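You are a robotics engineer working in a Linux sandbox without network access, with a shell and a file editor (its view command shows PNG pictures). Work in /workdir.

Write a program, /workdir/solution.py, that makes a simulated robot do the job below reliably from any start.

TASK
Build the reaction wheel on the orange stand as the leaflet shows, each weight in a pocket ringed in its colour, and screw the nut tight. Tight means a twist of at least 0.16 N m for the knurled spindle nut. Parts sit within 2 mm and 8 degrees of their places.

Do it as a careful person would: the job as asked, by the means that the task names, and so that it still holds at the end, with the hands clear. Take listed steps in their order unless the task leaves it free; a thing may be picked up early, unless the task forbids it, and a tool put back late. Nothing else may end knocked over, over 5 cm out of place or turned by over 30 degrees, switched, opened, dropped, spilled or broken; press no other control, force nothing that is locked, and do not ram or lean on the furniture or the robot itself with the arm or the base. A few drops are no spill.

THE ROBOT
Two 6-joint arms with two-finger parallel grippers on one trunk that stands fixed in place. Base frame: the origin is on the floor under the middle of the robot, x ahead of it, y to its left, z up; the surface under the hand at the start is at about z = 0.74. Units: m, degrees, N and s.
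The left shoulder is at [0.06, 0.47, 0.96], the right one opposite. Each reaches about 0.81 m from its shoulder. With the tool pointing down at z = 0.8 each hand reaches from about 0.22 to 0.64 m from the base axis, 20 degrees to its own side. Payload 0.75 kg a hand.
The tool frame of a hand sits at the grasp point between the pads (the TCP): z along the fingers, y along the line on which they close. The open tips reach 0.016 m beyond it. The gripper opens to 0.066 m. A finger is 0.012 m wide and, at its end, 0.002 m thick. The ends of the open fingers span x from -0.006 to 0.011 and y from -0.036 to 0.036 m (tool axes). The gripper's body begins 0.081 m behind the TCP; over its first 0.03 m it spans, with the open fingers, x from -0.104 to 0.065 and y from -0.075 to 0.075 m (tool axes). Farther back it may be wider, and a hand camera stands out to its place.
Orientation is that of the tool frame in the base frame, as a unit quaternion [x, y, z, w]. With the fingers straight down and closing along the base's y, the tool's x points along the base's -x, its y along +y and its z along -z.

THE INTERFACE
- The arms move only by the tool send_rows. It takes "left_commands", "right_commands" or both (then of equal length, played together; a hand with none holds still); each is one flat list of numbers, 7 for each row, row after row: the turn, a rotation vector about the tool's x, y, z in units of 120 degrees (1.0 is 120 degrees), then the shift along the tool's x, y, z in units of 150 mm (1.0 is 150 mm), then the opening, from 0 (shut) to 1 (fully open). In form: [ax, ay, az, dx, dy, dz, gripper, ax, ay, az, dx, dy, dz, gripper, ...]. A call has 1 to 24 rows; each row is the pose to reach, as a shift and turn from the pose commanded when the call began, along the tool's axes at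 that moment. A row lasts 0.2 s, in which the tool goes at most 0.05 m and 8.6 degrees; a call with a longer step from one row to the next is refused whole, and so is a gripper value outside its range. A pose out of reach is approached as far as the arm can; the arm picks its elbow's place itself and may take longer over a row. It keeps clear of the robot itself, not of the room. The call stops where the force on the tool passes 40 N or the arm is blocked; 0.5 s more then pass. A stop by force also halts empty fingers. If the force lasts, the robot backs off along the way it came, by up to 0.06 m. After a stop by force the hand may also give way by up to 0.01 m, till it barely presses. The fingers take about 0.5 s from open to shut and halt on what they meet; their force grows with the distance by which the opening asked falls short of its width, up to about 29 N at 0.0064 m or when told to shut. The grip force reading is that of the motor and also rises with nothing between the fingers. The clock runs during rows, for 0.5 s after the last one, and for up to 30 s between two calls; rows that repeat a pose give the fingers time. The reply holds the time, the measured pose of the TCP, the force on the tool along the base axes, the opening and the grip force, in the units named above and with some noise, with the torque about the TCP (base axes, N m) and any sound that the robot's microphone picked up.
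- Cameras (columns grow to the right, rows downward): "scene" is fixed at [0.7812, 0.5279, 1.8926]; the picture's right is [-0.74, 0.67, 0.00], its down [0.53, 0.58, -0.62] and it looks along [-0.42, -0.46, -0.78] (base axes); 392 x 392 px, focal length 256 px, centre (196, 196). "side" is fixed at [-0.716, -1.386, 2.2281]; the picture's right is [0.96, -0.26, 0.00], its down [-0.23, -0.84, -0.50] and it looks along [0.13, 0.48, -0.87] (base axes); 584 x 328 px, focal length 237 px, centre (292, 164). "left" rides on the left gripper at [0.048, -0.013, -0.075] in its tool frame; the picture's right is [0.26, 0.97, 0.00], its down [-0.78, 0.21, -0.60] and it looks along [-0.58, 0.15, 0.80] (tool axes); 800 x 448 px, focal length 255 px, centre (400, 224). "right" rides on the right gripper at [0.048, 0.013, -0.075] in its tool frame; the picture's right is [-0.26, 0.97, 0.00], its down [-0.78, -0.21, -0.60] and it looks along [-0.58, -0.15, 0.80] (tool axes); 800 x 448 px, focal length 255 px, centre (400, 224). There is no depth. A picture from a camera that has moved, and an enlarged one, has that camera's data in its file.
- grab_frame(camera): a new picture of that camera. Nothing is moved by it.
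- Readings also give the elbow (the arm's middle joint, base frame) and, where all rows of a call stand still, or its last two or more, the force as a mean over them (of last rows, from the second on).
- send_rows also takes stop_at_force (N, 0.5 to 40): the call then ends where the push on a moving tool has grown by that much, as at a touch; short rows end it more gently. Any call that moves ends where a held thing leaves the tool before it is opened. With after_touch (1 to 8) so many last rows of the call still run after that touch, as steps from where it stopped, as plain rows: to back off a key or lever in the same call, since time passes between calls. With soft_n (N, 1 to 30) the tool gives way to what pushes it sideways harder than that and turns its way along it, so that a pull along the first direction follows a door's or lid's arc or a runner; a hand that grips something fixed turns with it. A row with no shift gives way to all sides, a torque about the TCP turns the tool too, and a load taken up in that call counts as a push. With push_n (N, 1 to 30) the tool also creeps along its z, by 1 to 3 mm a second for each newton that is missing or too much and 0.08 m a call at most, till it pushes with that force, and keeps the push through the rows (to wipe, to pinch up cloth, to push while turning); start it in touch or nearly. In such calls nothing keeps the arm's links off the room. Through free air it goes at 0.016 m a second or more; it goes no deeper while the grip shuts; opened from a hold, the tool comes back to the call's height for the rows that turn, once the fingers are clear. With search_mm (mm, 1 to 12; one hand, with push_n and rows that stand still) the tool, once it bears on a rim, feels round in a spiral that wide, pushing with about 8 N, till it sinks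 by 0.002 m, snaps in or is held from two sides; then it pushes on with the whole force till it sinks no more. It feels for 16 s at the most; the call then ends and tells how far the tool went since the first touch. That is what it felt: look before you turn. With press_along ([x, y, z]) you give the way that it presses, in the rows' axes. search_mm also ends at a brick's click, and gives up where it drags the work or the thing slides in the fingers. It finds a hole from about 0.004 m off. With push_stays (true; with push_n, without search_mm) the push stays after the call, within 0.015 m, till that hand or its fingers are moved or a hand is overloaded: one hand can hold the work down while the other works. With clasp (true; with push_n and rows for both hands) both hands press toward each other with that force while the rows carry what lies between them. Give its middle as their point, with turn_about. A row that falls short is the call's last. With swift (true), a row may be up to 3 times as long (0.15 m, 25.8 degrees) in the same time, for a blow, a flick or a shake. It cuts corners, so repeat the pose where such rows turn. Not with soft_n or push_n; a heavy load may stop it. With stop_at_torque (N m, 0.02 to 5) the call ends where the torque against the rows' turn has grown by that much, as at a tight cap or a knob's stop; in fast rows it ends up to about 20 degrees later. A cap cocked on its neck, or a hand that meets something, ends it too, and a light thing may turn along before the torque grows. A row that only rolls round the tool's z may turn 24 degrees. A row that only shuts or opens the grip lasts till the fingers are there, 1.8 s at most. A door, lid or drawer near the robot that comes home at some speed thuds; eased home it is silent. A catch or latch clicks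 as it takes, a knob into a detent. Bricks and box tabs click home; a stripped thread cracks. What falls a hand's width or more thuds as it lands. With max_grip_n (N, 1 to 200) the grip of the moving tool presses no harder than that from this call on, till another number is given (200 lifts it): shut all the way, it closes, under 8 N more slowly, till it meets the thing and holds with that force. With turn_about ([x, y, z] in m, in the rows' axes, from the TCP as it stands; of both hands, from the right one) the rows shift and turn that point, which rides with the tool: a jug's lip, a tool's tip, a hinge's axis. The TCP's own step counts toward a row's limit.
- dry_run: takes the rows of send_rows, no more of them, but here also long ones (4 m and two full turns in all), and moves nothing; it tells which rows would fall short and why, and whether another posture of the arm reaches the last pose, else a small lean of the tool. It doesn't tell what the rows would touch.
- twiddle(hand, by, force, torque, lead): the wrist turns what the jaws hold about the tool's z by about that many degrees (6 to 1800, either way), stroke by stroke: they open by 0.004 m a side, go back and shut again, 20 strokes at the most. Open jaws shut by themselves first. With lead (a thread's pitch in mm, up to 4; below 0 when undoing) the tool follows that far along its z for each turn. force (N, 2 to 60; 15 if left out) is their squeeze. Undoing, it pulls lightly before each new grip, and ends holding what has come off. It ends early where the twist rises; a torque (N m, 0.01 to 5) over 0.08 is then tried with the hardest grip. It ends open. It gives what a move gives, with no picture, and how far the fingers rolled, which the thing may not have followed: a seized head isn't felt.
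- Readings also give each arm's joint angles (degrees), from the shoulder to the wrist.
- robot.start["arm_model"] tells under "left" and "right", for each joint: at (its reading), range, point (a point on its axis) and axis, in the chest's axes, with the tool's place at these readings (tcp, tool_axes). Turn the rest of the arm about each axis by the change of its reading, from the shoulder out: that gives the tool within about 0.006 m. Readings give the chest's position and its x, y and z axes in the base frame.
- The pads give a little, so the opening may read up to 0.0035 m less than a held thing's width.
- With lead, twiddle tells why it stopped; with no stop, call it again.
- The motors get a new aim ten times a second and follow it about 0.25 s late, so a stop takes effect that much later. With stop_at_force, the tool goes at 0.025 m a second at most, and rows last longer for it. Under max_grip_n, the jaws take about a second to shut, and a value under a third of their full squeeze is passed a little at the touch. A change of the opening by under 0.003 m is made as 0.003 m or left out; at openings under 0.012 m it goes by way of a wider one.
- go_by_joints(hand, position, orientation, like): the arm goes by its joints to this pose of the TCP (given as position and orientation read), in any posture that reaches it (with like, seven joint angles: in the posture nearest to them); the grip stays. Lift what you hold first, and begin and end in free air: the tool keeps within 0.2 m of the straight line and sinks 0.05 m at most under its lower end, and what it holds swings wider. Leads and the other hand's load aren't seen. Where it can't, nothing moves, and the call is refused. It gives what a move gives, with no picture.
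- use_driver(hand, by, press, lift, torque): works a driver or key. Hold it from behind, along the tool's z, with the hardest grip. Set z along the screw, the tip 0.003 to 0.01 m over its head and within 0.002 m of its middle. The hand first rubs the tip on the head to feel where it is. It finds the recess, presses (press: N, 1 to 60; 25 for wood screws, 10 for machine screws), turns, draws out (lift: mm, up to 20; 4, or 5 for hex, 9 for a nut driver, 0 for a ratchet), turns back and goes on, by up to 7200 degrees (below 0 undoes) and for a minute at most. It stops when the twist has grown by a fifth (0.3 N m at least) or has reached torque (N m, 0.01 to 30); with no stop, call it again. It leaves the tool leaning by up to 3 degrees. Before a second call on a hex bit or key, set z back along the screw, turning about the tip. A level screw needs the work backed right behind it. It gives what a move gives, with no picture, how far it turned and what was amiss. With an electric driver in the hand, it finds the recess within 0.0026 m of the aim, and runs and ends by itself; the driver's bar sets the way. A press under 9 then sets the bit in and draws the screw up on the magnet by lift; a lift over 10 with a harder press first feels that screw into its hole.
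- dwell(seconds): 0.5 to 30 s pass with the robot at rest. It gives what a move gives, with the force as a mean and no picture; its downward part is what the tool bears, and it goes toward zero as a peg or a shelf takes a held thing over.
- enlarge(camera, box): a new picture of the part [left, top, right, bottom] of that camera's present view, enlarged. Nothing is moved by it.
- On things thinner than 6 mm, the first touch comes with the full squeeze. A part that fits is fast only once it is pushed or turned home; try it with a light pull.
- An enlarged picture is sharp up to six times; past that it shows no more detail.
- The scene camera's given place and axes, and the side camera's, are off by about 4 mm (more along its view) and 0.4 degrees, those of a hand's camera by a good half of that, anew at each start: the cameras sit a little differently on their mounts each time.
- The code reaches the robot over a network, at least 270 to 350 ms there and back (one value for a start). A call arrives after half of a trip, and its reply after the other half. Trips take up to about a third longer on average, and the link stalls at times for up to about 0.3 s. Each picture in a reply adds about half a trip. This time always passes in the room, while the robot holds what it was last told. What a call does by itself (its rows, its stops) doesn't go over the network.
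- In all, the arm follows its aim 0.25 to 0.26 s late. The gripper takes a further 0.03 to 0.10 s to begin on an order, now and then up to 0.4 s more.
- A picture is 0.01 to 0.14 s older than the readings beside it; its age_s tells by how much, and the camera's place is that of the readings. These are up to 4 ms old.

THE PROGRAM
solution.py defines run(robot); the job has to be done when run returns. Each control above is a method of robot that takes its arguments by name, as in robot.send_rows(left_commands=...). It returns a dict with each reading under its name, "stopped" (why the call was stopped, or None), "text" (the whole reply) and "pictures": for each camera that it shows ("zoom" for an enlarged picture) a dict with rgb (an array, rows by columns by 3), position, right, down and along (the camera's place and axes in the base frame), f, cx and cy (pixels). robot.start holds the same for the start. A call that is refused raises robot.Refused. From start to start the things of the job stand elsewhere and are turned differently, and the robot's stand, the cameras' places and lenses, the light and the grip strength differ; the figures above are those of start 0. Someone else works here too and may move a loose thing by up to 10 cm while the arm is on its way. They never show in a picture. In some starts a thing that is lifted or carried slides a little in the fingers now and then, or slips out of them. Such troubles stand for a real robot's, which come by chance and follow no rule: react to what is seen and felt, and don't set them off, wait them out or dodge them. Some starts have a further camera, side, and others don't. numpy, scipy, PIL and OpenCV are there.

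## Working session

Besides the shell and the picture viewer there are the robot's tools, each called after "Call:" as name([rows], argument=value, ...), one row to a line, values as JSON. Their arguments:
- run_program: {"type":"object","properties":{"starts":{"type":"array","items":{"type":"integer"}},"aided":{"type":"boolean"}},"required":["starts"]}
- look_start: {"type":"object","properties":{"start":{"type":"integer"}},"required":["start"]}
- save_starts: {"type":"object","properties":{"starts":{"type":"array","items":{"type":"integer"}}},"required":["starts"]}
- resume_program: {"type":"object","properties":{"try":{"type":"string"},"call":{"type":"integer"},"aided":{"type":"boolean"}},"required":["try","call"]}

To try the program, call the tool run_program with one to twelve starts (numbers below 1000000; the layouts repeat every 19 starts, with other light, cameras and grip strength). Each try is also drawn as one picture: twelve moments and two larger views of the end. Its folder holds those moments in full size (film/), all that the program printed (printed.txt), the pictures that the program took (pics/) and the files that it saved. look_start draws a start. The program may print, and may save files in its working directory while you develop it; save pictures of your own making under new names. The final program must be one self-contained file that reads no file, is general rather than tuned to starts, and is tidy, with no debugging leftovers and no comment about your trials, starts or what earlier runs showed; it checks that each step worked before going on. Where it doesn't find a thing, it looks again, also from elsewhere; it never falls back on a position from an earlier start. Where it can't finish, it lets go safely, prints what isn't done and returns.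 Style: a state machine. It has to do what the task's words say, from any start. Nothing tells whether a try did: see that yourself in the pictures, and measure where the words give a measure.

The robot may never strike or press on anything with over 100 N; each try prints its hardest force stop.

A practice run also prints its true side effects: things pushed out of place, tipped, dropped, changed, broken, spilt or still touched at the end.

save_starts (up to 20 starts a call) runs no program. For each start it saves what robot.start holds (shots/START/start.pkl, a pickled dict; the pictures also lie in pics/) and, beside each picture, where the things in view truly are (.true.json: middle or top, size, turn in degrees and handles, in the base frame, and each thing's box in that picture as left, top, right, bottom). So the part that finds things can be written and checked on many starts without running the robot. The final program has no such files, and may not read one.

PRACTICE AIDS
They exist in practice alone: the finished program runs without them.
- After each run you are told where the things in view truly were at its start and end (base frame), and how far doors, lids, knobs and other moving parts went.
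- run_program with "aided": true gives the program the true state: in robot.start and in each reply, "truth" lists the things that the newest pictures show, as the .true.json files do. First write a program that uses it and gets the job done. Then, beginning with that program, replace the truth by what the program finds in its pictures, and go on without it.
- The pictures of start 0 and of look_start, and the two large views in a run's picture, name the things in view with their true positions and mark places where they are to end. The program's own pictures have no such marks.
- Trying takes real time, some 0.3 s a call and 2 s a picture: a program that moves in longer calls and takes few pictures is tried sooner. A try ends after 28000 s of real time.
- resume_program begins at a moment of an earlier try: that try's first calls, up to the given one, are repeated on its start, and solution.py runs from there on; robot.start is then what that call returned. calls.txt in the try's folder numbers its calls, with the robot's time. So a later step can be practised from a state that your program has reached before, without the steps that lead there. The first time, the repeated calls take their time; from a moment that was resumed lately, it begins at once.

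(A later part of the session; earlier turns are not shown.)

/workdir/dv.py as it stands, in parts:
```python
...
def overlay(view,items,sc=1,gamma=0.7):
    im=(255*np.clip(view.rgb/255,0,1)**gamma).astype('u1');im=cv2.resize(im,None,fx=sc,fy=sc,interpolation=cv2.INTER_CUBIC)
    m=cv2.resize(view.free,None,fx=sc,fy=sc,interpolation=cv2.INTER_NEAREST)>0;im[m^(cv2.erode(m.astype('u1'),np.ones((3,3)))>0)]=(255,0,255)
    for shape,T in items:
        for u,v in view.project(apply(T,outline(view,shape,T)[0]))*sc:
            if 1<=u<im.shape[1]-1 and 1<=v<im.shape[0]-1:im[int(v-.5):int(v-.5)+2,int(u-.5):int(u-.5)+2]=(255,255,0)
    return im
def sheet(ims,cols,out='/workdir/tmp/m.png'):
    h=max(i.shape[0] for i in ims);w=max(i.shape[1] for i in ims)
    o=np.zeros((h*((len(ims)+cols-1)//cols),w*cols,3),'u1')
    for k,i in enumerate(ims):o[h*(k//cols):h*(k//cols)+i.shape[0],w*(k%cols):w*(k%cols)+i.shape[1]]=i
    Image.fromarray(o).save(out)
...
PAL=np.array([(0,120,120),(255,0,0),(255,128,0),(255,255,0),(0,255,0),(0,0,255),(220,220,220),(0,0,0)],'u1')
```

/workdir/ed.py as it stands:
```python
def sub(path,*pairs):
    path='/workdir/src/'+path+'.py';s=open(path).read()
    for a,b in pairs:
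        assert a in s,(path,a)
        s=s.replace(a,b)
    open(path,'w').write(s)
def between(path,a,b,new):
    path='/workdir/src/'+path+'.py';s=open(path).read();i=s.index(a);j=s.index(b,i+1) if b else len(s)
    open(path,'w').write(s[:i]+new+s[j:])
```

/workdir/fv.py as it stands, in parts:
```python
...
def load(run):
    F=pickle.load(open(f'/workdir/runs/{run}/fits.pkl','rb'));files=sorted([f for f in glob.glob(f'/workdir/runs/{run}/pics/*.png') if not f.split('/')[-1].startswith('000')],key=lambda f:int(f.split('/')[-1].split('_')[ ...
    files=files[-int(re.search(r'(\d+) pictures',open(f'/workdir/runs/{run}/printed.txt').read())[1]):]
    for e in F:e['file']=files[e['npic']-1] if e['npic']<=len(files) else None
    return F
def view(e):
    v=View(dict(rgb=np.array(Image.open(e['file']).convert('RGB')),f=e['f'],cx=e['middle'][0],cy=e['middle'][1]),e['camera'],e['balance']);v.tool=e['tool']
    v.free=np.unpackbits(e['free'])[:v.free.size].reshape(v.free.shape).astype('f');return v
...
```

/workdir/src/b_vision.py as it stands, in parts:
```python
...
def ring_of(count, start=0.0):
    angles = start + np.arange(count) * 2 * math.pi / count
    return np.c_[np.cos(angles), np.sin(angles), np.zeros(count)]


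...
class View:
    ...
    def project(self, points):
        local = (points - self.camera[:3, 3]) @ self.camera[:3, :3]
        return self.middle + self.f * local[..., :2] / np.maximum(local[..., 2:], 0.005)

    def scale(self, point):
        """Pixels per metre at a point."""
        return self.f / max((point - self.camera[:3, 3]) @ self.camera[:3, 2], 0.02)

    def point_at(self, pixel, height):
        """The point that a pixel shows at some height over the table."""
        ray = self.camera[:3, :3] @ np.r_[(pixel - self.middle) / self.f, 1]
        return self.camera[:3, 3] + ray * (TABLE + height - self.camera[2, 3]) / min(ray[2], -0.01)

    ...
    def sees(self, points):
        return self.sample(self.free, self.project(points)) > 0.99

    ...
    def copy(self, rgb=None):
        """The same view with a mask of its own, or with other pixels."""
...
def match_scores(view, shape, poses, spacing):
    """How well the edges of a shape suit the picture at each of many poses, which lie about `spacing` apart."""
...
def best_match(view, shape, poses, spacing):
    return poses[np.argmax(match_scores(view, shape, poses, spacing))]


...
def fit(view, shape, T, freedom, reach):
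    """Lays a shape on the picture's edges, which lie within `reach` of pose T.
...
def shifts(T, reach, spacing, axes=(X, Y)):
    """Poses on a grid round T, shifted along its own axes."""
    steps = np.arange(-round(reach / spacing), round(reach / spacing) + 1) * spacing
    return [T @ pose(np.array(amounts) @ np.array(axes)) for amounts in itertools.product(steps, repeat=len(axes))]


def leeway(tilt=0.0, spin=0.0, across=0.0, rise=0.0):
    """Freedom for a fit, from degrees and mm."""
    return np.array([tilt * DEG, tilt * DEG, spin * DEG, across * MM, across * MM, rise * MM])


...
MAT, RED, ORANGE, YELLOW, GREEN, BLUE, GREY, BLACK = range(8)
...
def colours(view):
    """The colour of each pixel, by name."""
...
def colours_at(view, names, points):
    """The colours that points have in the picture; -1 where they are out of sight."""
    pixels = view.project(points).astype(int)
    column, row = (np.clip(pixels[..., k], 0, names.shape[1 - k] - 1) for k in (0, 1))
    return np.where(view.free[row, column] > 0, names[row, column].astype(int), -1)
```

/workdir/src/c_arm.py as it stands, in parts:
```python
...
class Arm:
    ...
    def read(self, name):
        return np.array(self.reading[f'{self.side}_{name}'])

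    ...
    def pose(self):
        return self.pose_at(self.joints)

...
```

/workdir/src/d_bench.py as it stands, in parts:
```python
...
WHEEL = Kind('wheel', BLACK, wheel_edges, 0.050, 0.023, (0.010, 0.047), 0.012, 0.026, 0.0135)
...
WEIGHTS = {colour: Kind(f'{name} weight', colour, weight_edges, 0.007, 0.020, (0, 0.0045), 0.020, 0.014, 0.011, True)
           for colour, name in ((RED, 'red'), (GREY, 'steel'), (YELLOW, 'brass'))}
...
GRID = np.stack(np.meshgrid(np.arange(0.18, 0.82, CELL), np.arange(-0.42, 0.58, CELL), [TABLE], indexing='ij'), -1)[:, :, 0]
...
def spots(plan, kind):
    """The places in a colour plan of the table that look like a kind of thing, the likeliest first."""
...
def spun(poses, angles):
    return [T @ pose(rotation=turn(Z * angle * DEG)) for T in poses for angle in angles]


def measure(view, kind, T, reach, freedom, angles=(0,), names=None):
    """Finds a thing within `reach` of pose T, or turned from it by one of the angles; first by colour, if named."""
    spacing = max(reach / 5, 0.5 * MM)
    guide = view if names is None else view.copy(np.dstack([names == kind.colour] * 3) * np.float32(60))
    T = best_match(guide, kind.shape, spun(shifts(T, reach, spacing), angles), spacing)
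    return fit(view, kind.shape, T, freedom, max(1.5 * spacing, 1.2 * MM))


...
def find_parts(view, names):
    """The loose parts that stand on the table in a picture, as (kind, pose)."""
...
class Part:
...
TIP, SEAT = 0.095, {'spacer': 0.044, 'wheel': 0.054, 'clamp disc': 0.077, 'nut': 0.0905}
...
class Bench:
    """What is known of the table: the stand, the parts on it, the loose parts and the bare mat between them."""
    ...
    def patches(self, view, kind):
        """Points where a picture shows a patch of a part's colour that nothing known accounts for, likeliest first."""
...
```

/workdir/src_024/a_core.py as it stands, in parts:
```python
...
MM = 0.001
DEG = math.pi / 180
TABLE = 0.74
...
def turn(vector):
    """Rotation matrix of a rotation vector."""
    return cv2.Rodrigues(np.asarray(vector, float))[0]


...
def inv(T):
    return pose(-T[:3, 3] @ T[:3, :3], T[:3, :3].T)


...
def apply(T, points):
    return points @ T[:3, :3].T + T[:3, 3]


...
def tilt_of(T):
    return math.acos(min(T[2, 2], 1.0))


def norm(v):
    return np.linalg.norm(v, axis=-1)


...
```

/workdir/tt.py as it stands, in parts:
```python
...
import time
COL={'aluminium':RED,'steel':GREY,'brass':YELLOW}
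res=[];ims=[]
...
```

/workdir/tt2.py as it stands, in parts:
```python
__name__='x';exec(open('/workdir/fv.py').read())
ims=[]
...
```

View /workdir/tmp/m.png

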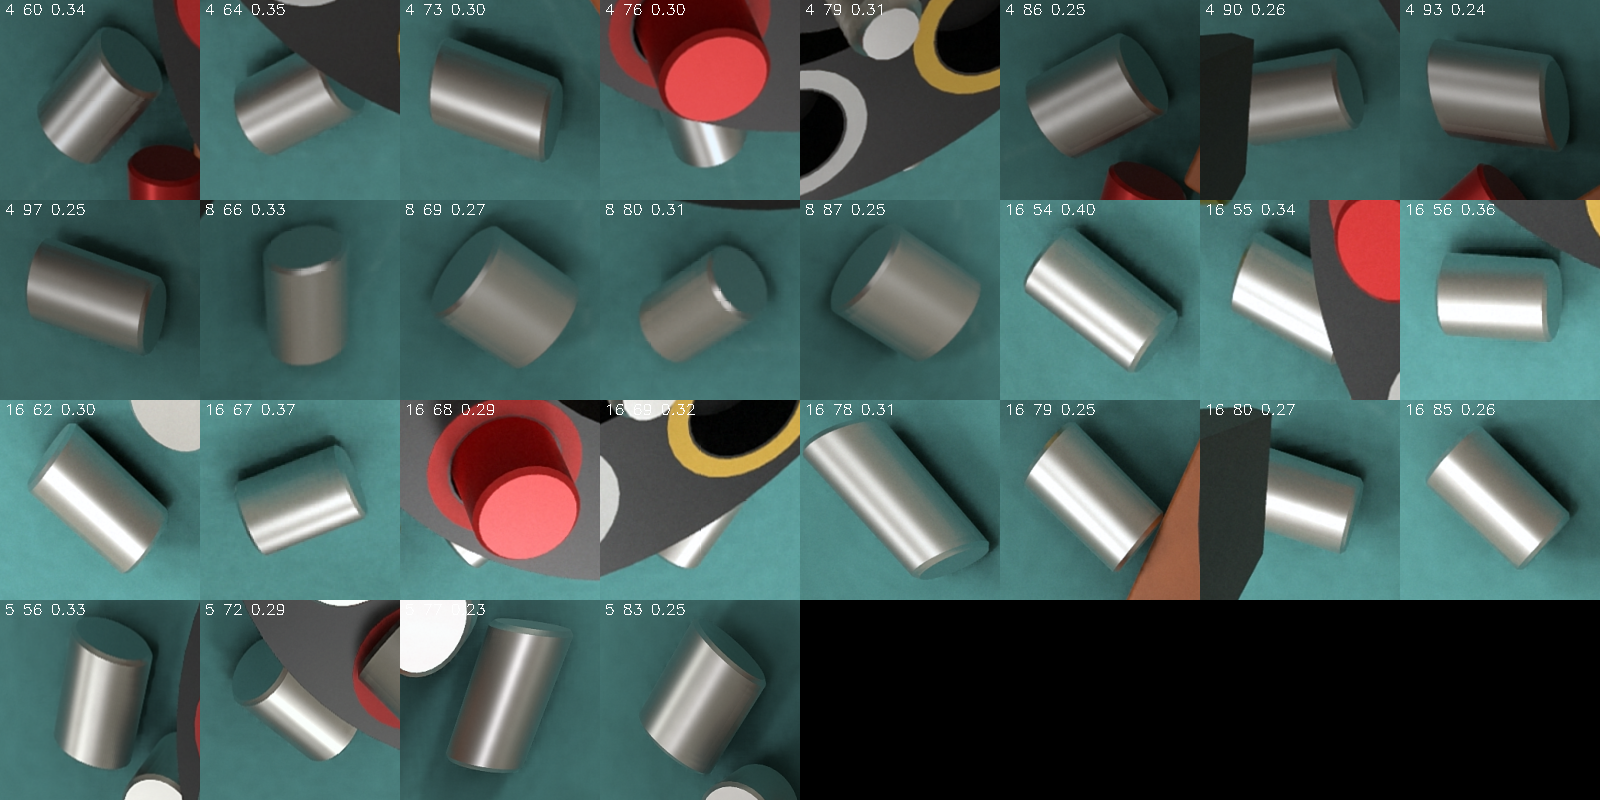

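```bash
cd /workdir && cat > tt3.py <<'E'
__name__='x';exec(open('/workdir/fv.py').read())
COL={'aluminium':RED,'steel':GREY,'brass':YELLOW}
for run in sys.argv[1:]:
    F=load(run);cnt=Counter();qs=[]
    for i,e in enumerate(F):
        if e['tag']!='lying':continue
        v=view(e);W=e['world'];names=colours(v)
        tr=[(WEIGHTS[COL[t['name'].split()[0]]],apply(inv(W),np.array(t['centre'])),t['tilt']) for t in e['truth'] if 'weight' in t['name']]
        tr=[t for t in tr if v.sees(t[1][None,None]).all() and norm(t[1]-v.camera[:3,3])<0.36]
        b=Bench(inv(W)@pose([0.49203,0.11,TABLE]));b.loose=[Part(*f) for f in find_parts(v,names)]
        for k,p,tilt in tr:
            up=any(f.kind is k and norm((f.place-p)[:2])<0.015 for f in b.loose)
            keep=b.loose;b.loose=[f for f in keep if f.kind.shape is not weight_edges]
            P=b.patches(v,k);b.loose=keep
            hit=[j for j,q in enumerate(P) if norm(v.project(q)-v.project(p))<0.008*v.scale(p)]
            cnt[k.name[:5],'lying' if 45<tilt<135 else 'up','asup' if up else '-','patch' if hit else 'none']+=1;qs.append(len(P))
    print(run,sorted(cnt.items()),np.mean(qs))
E
python3 tt3.py 031_start{1,4,13}
```

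```text
031_start1 [(('brass', 'lying', '-', 'patch'), 9), (('brass', 'lying', 'asup', 'patch'), 2), (('red w', 'lying', '-', 'patch'), 11), (('steel', 'lying', '-', 'patch'), 22)] 2.590909090909091
031_start4 [(('brass', 'lying', '-', 'patch'), 9), (('brass', 'lying', 'asup', 'patch'), 1), (('red w', 'lying', '-', 'patch'), 6), (('red w', 'lying', 'asup', 'patch'), 1), (('steel', 'lying', '-', 'none'), 1), (('steel', 'lying', '-', 'patch'), 18)] 2.5277777777777777
031_start13 [(('brass', 'lying', '-', 'patch'), 4), (('brass', 'up', 'asup', 'none'), 1), (('brass', 'up', 'asup', 'patch'), 5), (('red w', 'lying', '-', 'patch'), 6), (('red w', 'lying', 'asup', 'patch'), 1), (('steel', 'lying', '-', 'none'), 1), (('steel', 'lying', '-', 'patch'), 17)] 2.0
```

```bash
cd /workdir && cp -r src src_032 && python3 - <<'E'
from ed import *
between('d_bench','def measure(view','def ring_colours','''def measure(view, kind, T, reach, freedom, angles=(0,), names=None):
    """Finds a thing within `reach` of pose T, or turned from it by one of the angles; first by colour, if named."""
    spacing = max(reach / 5, 0.5 * MM)
    guide = view if names is None else view.copy(np.dstack([names == kind.colour] * 3) * np.float32(60))
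    T = best_match(guide, kind.shape, spun(shifts(T, reach, spacing, T[:2, :3]), angles), spacing)
    return fit(view, kind.shape, T, freedom, max(1.5 * spacing, 1.2 * MM))


def measure_among(view, kind, middles, attitudes, spacing, freedom):
    """Finds a part that has its middle near one of some points and its axes near one of some rotations."""
    options = []
    for axes in attitudes:
        poses = np.tile(pose(rotation=axes), (len(middles), 1, 1))
        poses[:, :3, 3] = middles - kind.height / 2 * axes[:, 2]
        scores = match_scores(view, kind.shape, poses, spacing)
        options.append((scores.max(), poses[scores.argmax()]))
    sightings = []
    for _, T in sorted(options, key=lambda option: -option[0])[:3 + len(options) // 12]:
        rough = fit(view, kind.shape, T, freedom, 1.5 * spacing)
        sightings.append(fit(view, kind.shape, rough.pose, freedom, 1 * MM))
    return max(sightings, key=lambda each: each.quality * min(each.seen, 0.8))


def measure_lying(view, kind, point):
    """Finds a part that lies on its side on the table, about on the line of sight to a point."""
    grid = shifts(pose(view.point_at(view.project(point), kind.radius)), 7.5 * MM, 1.5 * MM)
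    attitudes = [turn(Z * heading * DEG) @ turn(Y * 90 * DEG) for heading in range(0, 180, 12)]
    freedom = np.array([10 * DEG, 0, 0, 1 * MM, 5 * MM, 5 * MM])
    return measure_among(view, kind, np.array(grid)[:, :3, 3], attitudes, 1.5 * MM, freedom)


def measure_tumbled(view, kind, point):
    """Finds a part that lies anyhow, at any height up to the spindle's tip, about on the line of sight to a point."""
    eye, spacing = view.camera[:3, 3], math.hypot(kind.radius, kind.height / 2) / 6
    sight = (point - eye) / norm(point - eye)
    far, near = ((TABLE + height - eye[2]) / sight[2] for height in (0.004, TIP + 0.005))
    across = Rotation.align_vectors([sight], [Z])[0].as_matrix()
    grid = [T for distance in np.geomspace(near, far, 7) for T in shifts(pose(eye + distance * sight, across), 3 * spacing, spacing)]
    attitudes = [turn(Z * heading) @ turn(Y * tilt) @ turn(Z * spin * DEG)
                 for tilt in np.arange(0, 121 if kind.reversible else 61, 15) * DEG
                 for heading in np.linspace(0, 2 * math.pi, max(1, round(24 * math.sin(tilt))), endpoint=False)
                 for spin in (range(0, 45, 9) if kind is WHEEL else (0,))]
    return measure_among(view, kind, np.array(grid)[:, :3, 3], [axes for axes in attitudes if axes[:, 2] @ sight < 0.1],
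                         spacing, leeway(15, 10 * (kind is WHEEL), 20, 20))


''')
E
cat > tt4.py <<'E'
__name__='x';exec(open('/workdir/fv.py').read())
import time
COL={'aluminium':RED,'steel':GREY,'brass':YELLOW}
R=[]
for run in sys.argv[1:]:
    F=load(run)
    for i,e in enumerate(F):
        if e['tag'] not in('lying','scan') or (e['tag']=='scan' and i>24):continue
        v=view(e);W=e['world'];names=colours(v)
        tr=[(WEIGHTS[COL[t['name'].split()[0]]],apply(inv(W),np.array(t['centre'])),t['tilt']) for t in e['truth'] if 'weight' in t['name']]
        tr=[t for t in tr if v.sees(t[1][None,None]).all() and norm(t[1]-v.camera[:3,3])<0.45]
        plan=colours_at(v,names,GRID+0.02*Z)
        for kind in WEIGHTS.values():
            got=set()
            for place in spots(plan,kind):
                if norm(place-v.camera[:3,3])>0.45:continue
                a=measure(v,kind,pose(place),10*MM,leeway(0,0,5,0),names=names);t0=time.time();b=measure_lying(v,kind,place+0.02*Z);dt=time.time()-t0
                m=[(j,t) for j,t in enumerate(tr) if t[0] is kind and norm((t[1]-place)[:2])<0.025]
                what='none' if not m else 'lying' if 45<m[0][1][2]<135 else 'up'
                if m:got.add(m[0][0])
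                R.append((what,kind.name[:5],a.quality,b.quality,b.seen,norm((apply(b.pose,0.01*Z)-m[0][1][1])[:2])/MM if m else 0,norm(place-v.camera[:3,3]),dt))
            for j,t in enumerate(tr):
                if t[0] is kind and j not in got:R.append(('miss-'+('lying' if 45<t[2]<135 else 'up'),kind.name[:5],0,0,0,0,norm(t[1]-v.camera[:3,3]),0))
for key in sorted({r[:2] for r in R}):
    A=np.array([r[2:] for r in R if r[:2]==key]);P=lambda x:np.percentile(x,[0,10,50,90,100]).round(2)
    print(key,len(A),'up',P(A[:,0]),'ly',P(A[:,1]),'ly-up',P(A[:,1]-A[:,0])[[0,4]],'err',P(A[:,3])[2:],'d',P(A[:,4])[[0,2,4]],'%.2fs'%A[:,5].mean())
E
python3 tt4.py 031_start{1,4,13}
```

```text
('lying', 'brass') 39 up [0.19 0.31 0.45 0.6  0.81] ly [0.48 0.64 0.79 0.91 0.98] ly-up [0.07 0.46] err [1.13 3.45 5.15] d [0.25 0.34 0.42] 0.09s
('lying', 'red w') 49 up [0.28 0.31 0.44 0.6  0.68] ly [0.37 0.63 0.78 0.92 1.  ] ly-up [-0.06  0.58] err [ 1.39  3.2  18.43] d [0.24 0.36 0.44] 0.09s
('lying', 'steel') 89 up [0.22 0.3  0.42 0.53 0.61] ly [0.28 0.46 0.69 0.84 0.98] ly-up [-0.17  0.5 ] err [ 2.41  9.77 28.76] d [0.23 0.34 0.44] 0.09s
('miss-lying', 'steel') 2 up [0. 0. 0. 0. 0.] ly [0. 0. 0. 0. 0.] ly-up [0. 0.] err [0. 0. 0.] d [0.31 0.34 0.38] 0.00s
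('miss-up', 'steel') 1 up [0. 0. 0. 0. 0.] ly [0. 0. 0. 0. 0.] ly-up [0. 0.] err [0. 0. 0.] d [0.38 0.38 0.38] 0.00s
('none', 'brass') 39 up [0.3  0.44 0.61 0.79 0.8 ] ly [0.4  0.51 0.61 0.73 0.84] ly-up [-0.34  0.34] err [0. 0. 0.] d [0.3  0.34 0.45] 0.09s
('none', 'red w') 44 up [0.27 0.43 0.56 0.75 0.8 ] ly [0.47 0.53 0.64 0.79 1.  ] ly-up [-0.21  0.47] err [0. 0. 0.] d [0.3  0.34 0.44] 0.09s
('none', 'steel') 187 up [0.2  0.26 0.41 0.57 0.82] ly [0.25 0.41 0.54 0.68 0.96] ly-up [-0.23  0.51] err [0. 0. 0.] d [0.27 0.39 0.45] 0.09s
('up', 'brass') 33 up [0.27 0.41 0.82 0.9  0.96] ly [0.35 0.43 0.55 0.71 0.8 ] ly-up [-0.43  0.41] err [ 4.58  7.94 21.94] d [0.2  0.33 0.41] 0.09s
('up', 'red w') 29 up [0.26 0.38 0.77 0.88 0.97] ly [0.36 0.44 0.67 0.76 0.91] ly-up [-0.44  0.49] err [ 4.26 10.94 30.51] d [0.2  0.38 0.44] 0.09s
('up', 'steel') 43 up [0.49 0.67 0.82 0.87 0.95] ly [0.25 0.35 0.5  0.72 0.76] ly-up [-0.45 -0.07] err [ 6.37 17.54 25.09] d [0.2  0.34 0.44] 0.09s
```

```bash
cd /workdir && cat > tt5.py <<'E'
__name__='x';exec(open('/workdir/fv.py').read())
COL={'aluminium':RED,'steel':GREY,'brass':YELLOW}
R=[]
for run in sys.argv[1:]:
    F=load(run)
    for i,e in enumerate(F):
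        if e['tag']!='zoom':continue
        v=view(e);t=e['t'];kind=WEIGHTS[COL[t['name'].split()[0]]]
        p=e['pose'][:3,3]
        if norm(p-v.camera[:3,3])>0.35 or p[2]<0.7:continue
        pt=v.point_at(np.array(v.free.shape[::-1])/2,0.03)
        if norm(v.project(pt)-v.project(p))>0.007*v.scale(p):pt=v.point_at(v.project(p),0.03)
        a=measure_tumbled(v,kind,pt);b=measure_lying(v,kind,pt);names=colours(v);tt=min(t['tilt'],180-t['tilt'])
        row=[run[9:],i,kind.name[:5],t['centre'][2],tt]
        for s in (a,b):
            c=apply(s.pose,0.01*Z);ti=tilt_of(s.pose)/DEG;ti=min(ti,180-ti)
            pts=apply(s.pose,np.array([r*o+h*Z for r in (0,0.003,0.005) for o in ring_of(8) for h in (0.002,0.006,0.01,0.014,0.018)]))
            cc=colours_at(v,names,pts[None]);row.append((s.quality,s.seen,norm(c-p)/MM,ti-tt,(cc==kind.colour).mean(),(c-p)[2]/MM))
        R.append(row)
pickle.dump(R,open(f'tmp/tt5_{sys.argv[1]}.pkl','wb'))
E
(python3 tt5.py 032_start{1,4,13} & python3 tt5.py 032_start{8,16,5}; wait); python3 - <<'E'
import pickle,numpy as np
R=pickle.load(open('/workdir/tmp/tt5_032_start1.pkl','rb'))+pickle.load(open('/workdir/tmp/tt5_032_start8.pkl','rb'))
np.set_printoptions(precision=2,suppress=True,linewidth=200)
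def cls(r):return 'mat-lying' if r[3]<0.749 else 'mat-up' if r[3]<0.752 and r[4]<5 else 'low-other' if r[3]<0.77 else 'wheel-up' if r[3]>0.814 and r[4]<5 else 'wheel-tilt'
for c in sorted({cls(r) for r in R}):
    S=[r for r in R if cls(r)==c]
    for j,n in ((5,'tumb'),(6,'lyin')):
        good=[r[j] for r in S if r[j][2]<10 and abs(r[j][3])<12];bad=[r[j] for r in S if r[j] not in good]
        print(c,n,len(S),'good',np.sort([g[0]*100 for g in good]).astype(int),'\n      col',np.sort([g[4]*100 for g in good]).astype(int)[:6],'dz',np.percentile([g[5] for g in good],[0,50,100]) if good else '','bad',[(int(b[0]*100),int(b[4]*100)) for b in sorted(bad)[::-1][:6]])
E
```

```text
low-other tumb 12 good [49 93 95 97] 
      col [51 59 75 85] dz [2.71 2.91 4.36] bad [(87, 60), (70, 58), (68, 45), (61, 73), (61, 78), (59, 25)]
low-other lyin 12 good [] 
      col [] dz  bad [(59, 95), (55, 84), (45, 78), (44, 58), (44, 97), (43, 35)]
mat-lying tumb 53 good [ 62  64  72  76  81  89  89  93  93  94  94  95  96  97  97  97  97  98  98  98  98  98 100 100] 
      col [70 85 85 87 88 95] dz [-2.54  2.35  6.64] bad [(85, 0), (72, 26), (70, 40), (69, 60), (68, 80), (64, 85)]
mat-lying lyin 53 good [ 27  28  31  31  36  37  38  40  42  44  45  47  54  57  57  72  73  75  75  78  81  82  82  84  85  87  89  90  93  93  93  93  93  93  94  95  95  96  97  97  97  97  97  98  98  98  98  98 100
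 100] 
      col [ 0  0  2  5 13 35] dz [-0.85  1.59  3.42] bad [(35, 10), (32, 97), (27, 0)]
mat-up tumb 38 good [85 85 87 87 91 92 94 94 95 95 95 95 95 95 96 97 97 97 97 98 98 98] 
      col [36 66 73 81 88 90] dz [1.07 3.43 5.58] bad [(93, 0), (82, 100), (74, 100), (64, 0), (58, 79), (57, 0)]
mat-up lyin 38 good [] 
      col [] dz  bad [(70, 0), (57, 62), (55, 100), (55, 100), (52, 52), (52, 36)]
wheel-tilt tumb 35 good [50 80 84 86 91 92 94 94] 
      col [45 93 96 98 99 99] dz [-6.35  2.18  4.16] bad [(79, 100), (78, 75), (73, 100), (73, 93), (71, 75), (71, 98)]
wheel-tilt lyin 35 good [] 
      col [] dz  bad [(72, 62), (68, 100), (67, 99), (60, 100), (60, 89), (59, 100)]
wheel-up tumb 35 good [ 56  60  78  81  86  89  90  91  93  93  94  94  95  95  96  97  97  98  98 100 100] 
      col [40 40 41 42 53 55] dz [0.55 2.47 5.14] bad [(84, 100), (76, 100), (71, 94), (64, 71), (62, 63), (60, 96)]
wheel-up lyin 35 good [] 
      col [] dz  bad [(65, 97), (63, 100), (59, 100), (57, 100), (57, 94), (57, 100)]
```

```bash
cd /workdir && python3 - <<'E'
import pickle,numpy as np
R=pickle.load(open('/workdir/tmp/tt5_032_start1.pkl','rb'))+pickle.load(open('/workdir/tmp/tt5_032_start8.pkl','rb'))
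for r in R:
    if r[3]<0.749 and r[2]=='steel':print(r[:2],np.round(r[6],2),end=' | ')
E
```

```text
['4', 60] [ 0.93  1.    2.92 -0.    0.81  2.2 ] | ['4', 64] [ 0.32  1.    9.87 -0.    0.37  0.24] | ['4', 70] [ 1.    0.66  3.27 -0.    0.74  2.86] | ['4', 73] [ 0.54  1.    3.35 -0.    0.47 -0.27] | ['4', 76] [ 0.45  1.    7.12 -0.    0.01  0.5 ] | ['4', 79] [ 0.29  1.    3.93 -0.    0.02 -0.65] | ['4', 86] [ 0.95  1.    2.59 -0.    0.84  2.28] | ['4', 90] [ 0.42  1.    9.96 -0.    0.36  0.07] | ['4', 93] [ 0.93  1.    2.67 -0.    0.85  2.43] | ['4', 97] [ 0.47  1.    4.09 -0.    0.6   0.6 ] | ['8', 66] [ 0.83  1.    2.66 -0.    0.82  1.84] | ['8', 69] [ 0.73  1.    3.15 -0.    0.85  2.76] | ['8', 80] [ 0.79  1.    3.04 -0.    0.79  2.44] | ['8', 87] [ 0.81  1.    2.57 -0.    0.86  2.23] | ['16', 55] [ 0.36  1.    2.07 -0.    0.62 -0.21] | ['16', 62] [ 0.73  1.    3.94 -0.    0.74 -0.11] | ['16', 68] [ 0.57  1.    5.8  -0.    0.01  1.06] | ['16', 69] [ 0.28  1.    9.99 -0.    0.13 -0.85] | ['16', 74] [ 0.75  0.32  5.7  -0.    0.06 -0.57] | ['16', 78] [ 0.93  1.    3.02 -0.    0.92  2.42] | ['16', 79] [ 0.88  1.    4.15 -0.    0.91  2.94] | ['16', 80] [ 0.86  0.76  2.19 -0.    0.55 -0.18] | ['16', 84] [ 0.83  0.85  2.15 -0.    0.92  0.38] | ['16', 85] [ 0.93  1.    3.91 -0.    0.82  1.04] | ['5', 56] [ 0.38  1.    6.61 -0.    0.4   0.93] | ['5', 72] [ 0.45  1.    2.37 -0.    0.82  1.53] | ['5', 77] [ 0.38  1.    3.54 -0.    0.72  0.21] | ['5', 83] [ 0.58  1.    2.77 -0.    0.86  1.31] | 
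```

```bash
cd /workdir && cat > tt6.py <<'E'
__name__='x';exec(open('/workdir/fv.py').read())
ims=[]
for run,I in (('4',(73,97,90)),('5',(56,77,83)),('8',(69,)),('16',(62,))):
    F=load('032_start'+run)
    for i in I:
        e=F[i];v=view(e);p=e['pose'][:3,3];pt=v.point_at(np.array(v.free.shape[::-1])/2,0.03);kind=WEIGHTS[GREY]
        b=measure_lying(v,kind,pt);u=v.project(p).astype(int);r=int(0.018*v.scale(p))
        for im in (overlay(v,[(kind.shape,b.pose)]),PAL[colours(v)]):
            im=cv2.resize(im[max(0,u[1]-r):u[1]+r,max(0,u[0]-r):u[0]+r],(250,250),interpolation=cv2.INTER_AREA);cv2.putText(im,f"{run} {i} {b.quality:.2f}",(4,14),0,0.5,(255,255,255),1);ims.append(im)
sheet(ims,6)
E
python3 tt6.py
```

```text
(no output)
```

View /workdir/tmp/m.png

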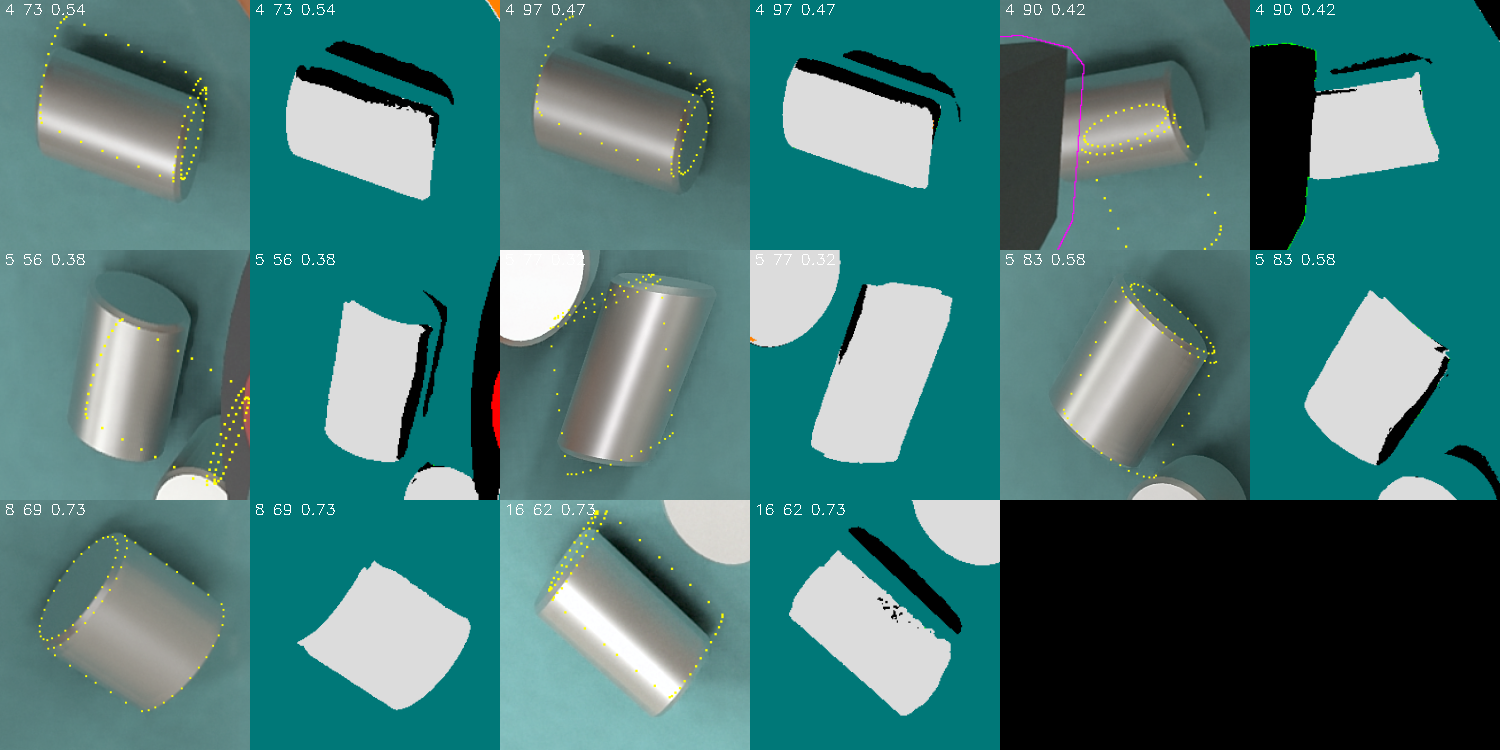

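```bash
cd /workdir && python3 - <<'E'
from ed import *
sub('d_bench',('''    options = []
    for axes in attitudes:''','''    guide, options = view.copy(0.25 * view.rgb + np.float32(60) * (colours(view) == kind.colour)[..., None]), []
    for axes in attitudes:'''),('scores = match_scores(view, kind.shape, poses, spacing)','scores = match_scores(guide, kind.shape, poses, spacing)'))
E
cat > tt7.py <<'E'
import pickle,numpy as np
R=pickle.load(open('/workdir/tmp/tt5_032_start1.pkl','rb'))+pickle.load(open('/workdir/tmp/tt5_032_start8.pkl','rb'))
np.set_printoptions(precision=2,suppress=True,linewidth=200)
def cls(r):return 'mat-lying' if r[3]<0.749 else 'mat-up' if r[3]<0.752 and r[4]<5 else 'low-other' if r[3]<0.77 else 'wheel-up' if r[3]>0.814 and r[4]<5 else 'wheel-tilt'
for c in sorted({cls(r) for r in R}):
    S=[r for r in R if cls(r)==c]
    for j,n,bar in ((5,'tumb',.8),(6,'lyin',.7)):
        acc=[r for r in S if r[j][0]>bar and r[j][4]>.3 and r[j][1]>.6]
        good=[r for r in acc if r[j][2]<10 and abs(r[j][3])<12]
        print(c,n,len(S),'good',len(good),'steel',sum(r[2]=='steel' for r in good),'of',sum(r[2]=='steel' for r in S),'bad',[(r[0],r[1],np.round(r[j][:4],1)) for r in acc if r not in good])
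E
(python3 tt5.py 032_start{1,4,13} & python3 tt5.py 032_start{8,16,5}; wait); python3 tt7.py
```

```text
low-other tumb 12 good 3 steel 3 of 12 bad []
low-other lyin 12 good 0 steel 0 of 12 bad [('13', 78, array([ 0.7,  1. , 11.5, -0. ]))]
mat-lying tumb 53 good 30 steel 12 of 28 bad [('16', 62, array([ 0.8,  1. , 13. , -3. ])), ('5', 56, array([  0.8,   1. ,  75.9, -10.2]))]
mat-lying lyin 53 good 39 steel 19 of 28 bad []
mat-up tumb 38 good 21 steel 6 of 11 bad [('5', 87, array([ 0.8,  1. , 13.8, 23.3]))]
mat-up lyin 38 good 0 steel 0 of 11 bad []
wheel-tilt tumb 35 good 8 steel 7 of 21 bad [('13', 63, array([ 0.8,  1. , 73.8, 18.2])), ('13', 65, array([ 0.8,  1. , 77.8, 14.7])), ('5', 65, array([ 0.8,  1. ,  3.9, 12.4]))]
wheel-tilt lyin 35 good 0 steel 0 of 21 bad [('5', 81, array([ 0.7,  1. , 60.4, 40. ]))]
wheel-up tumb 35 good 17 steel 8 of 21 bad [('4', 65, array([ 0.8,  1. ,  2.6, 13.9]))]
wheel-up lyin 35 good 0 steel 0 of 21 bad []
```

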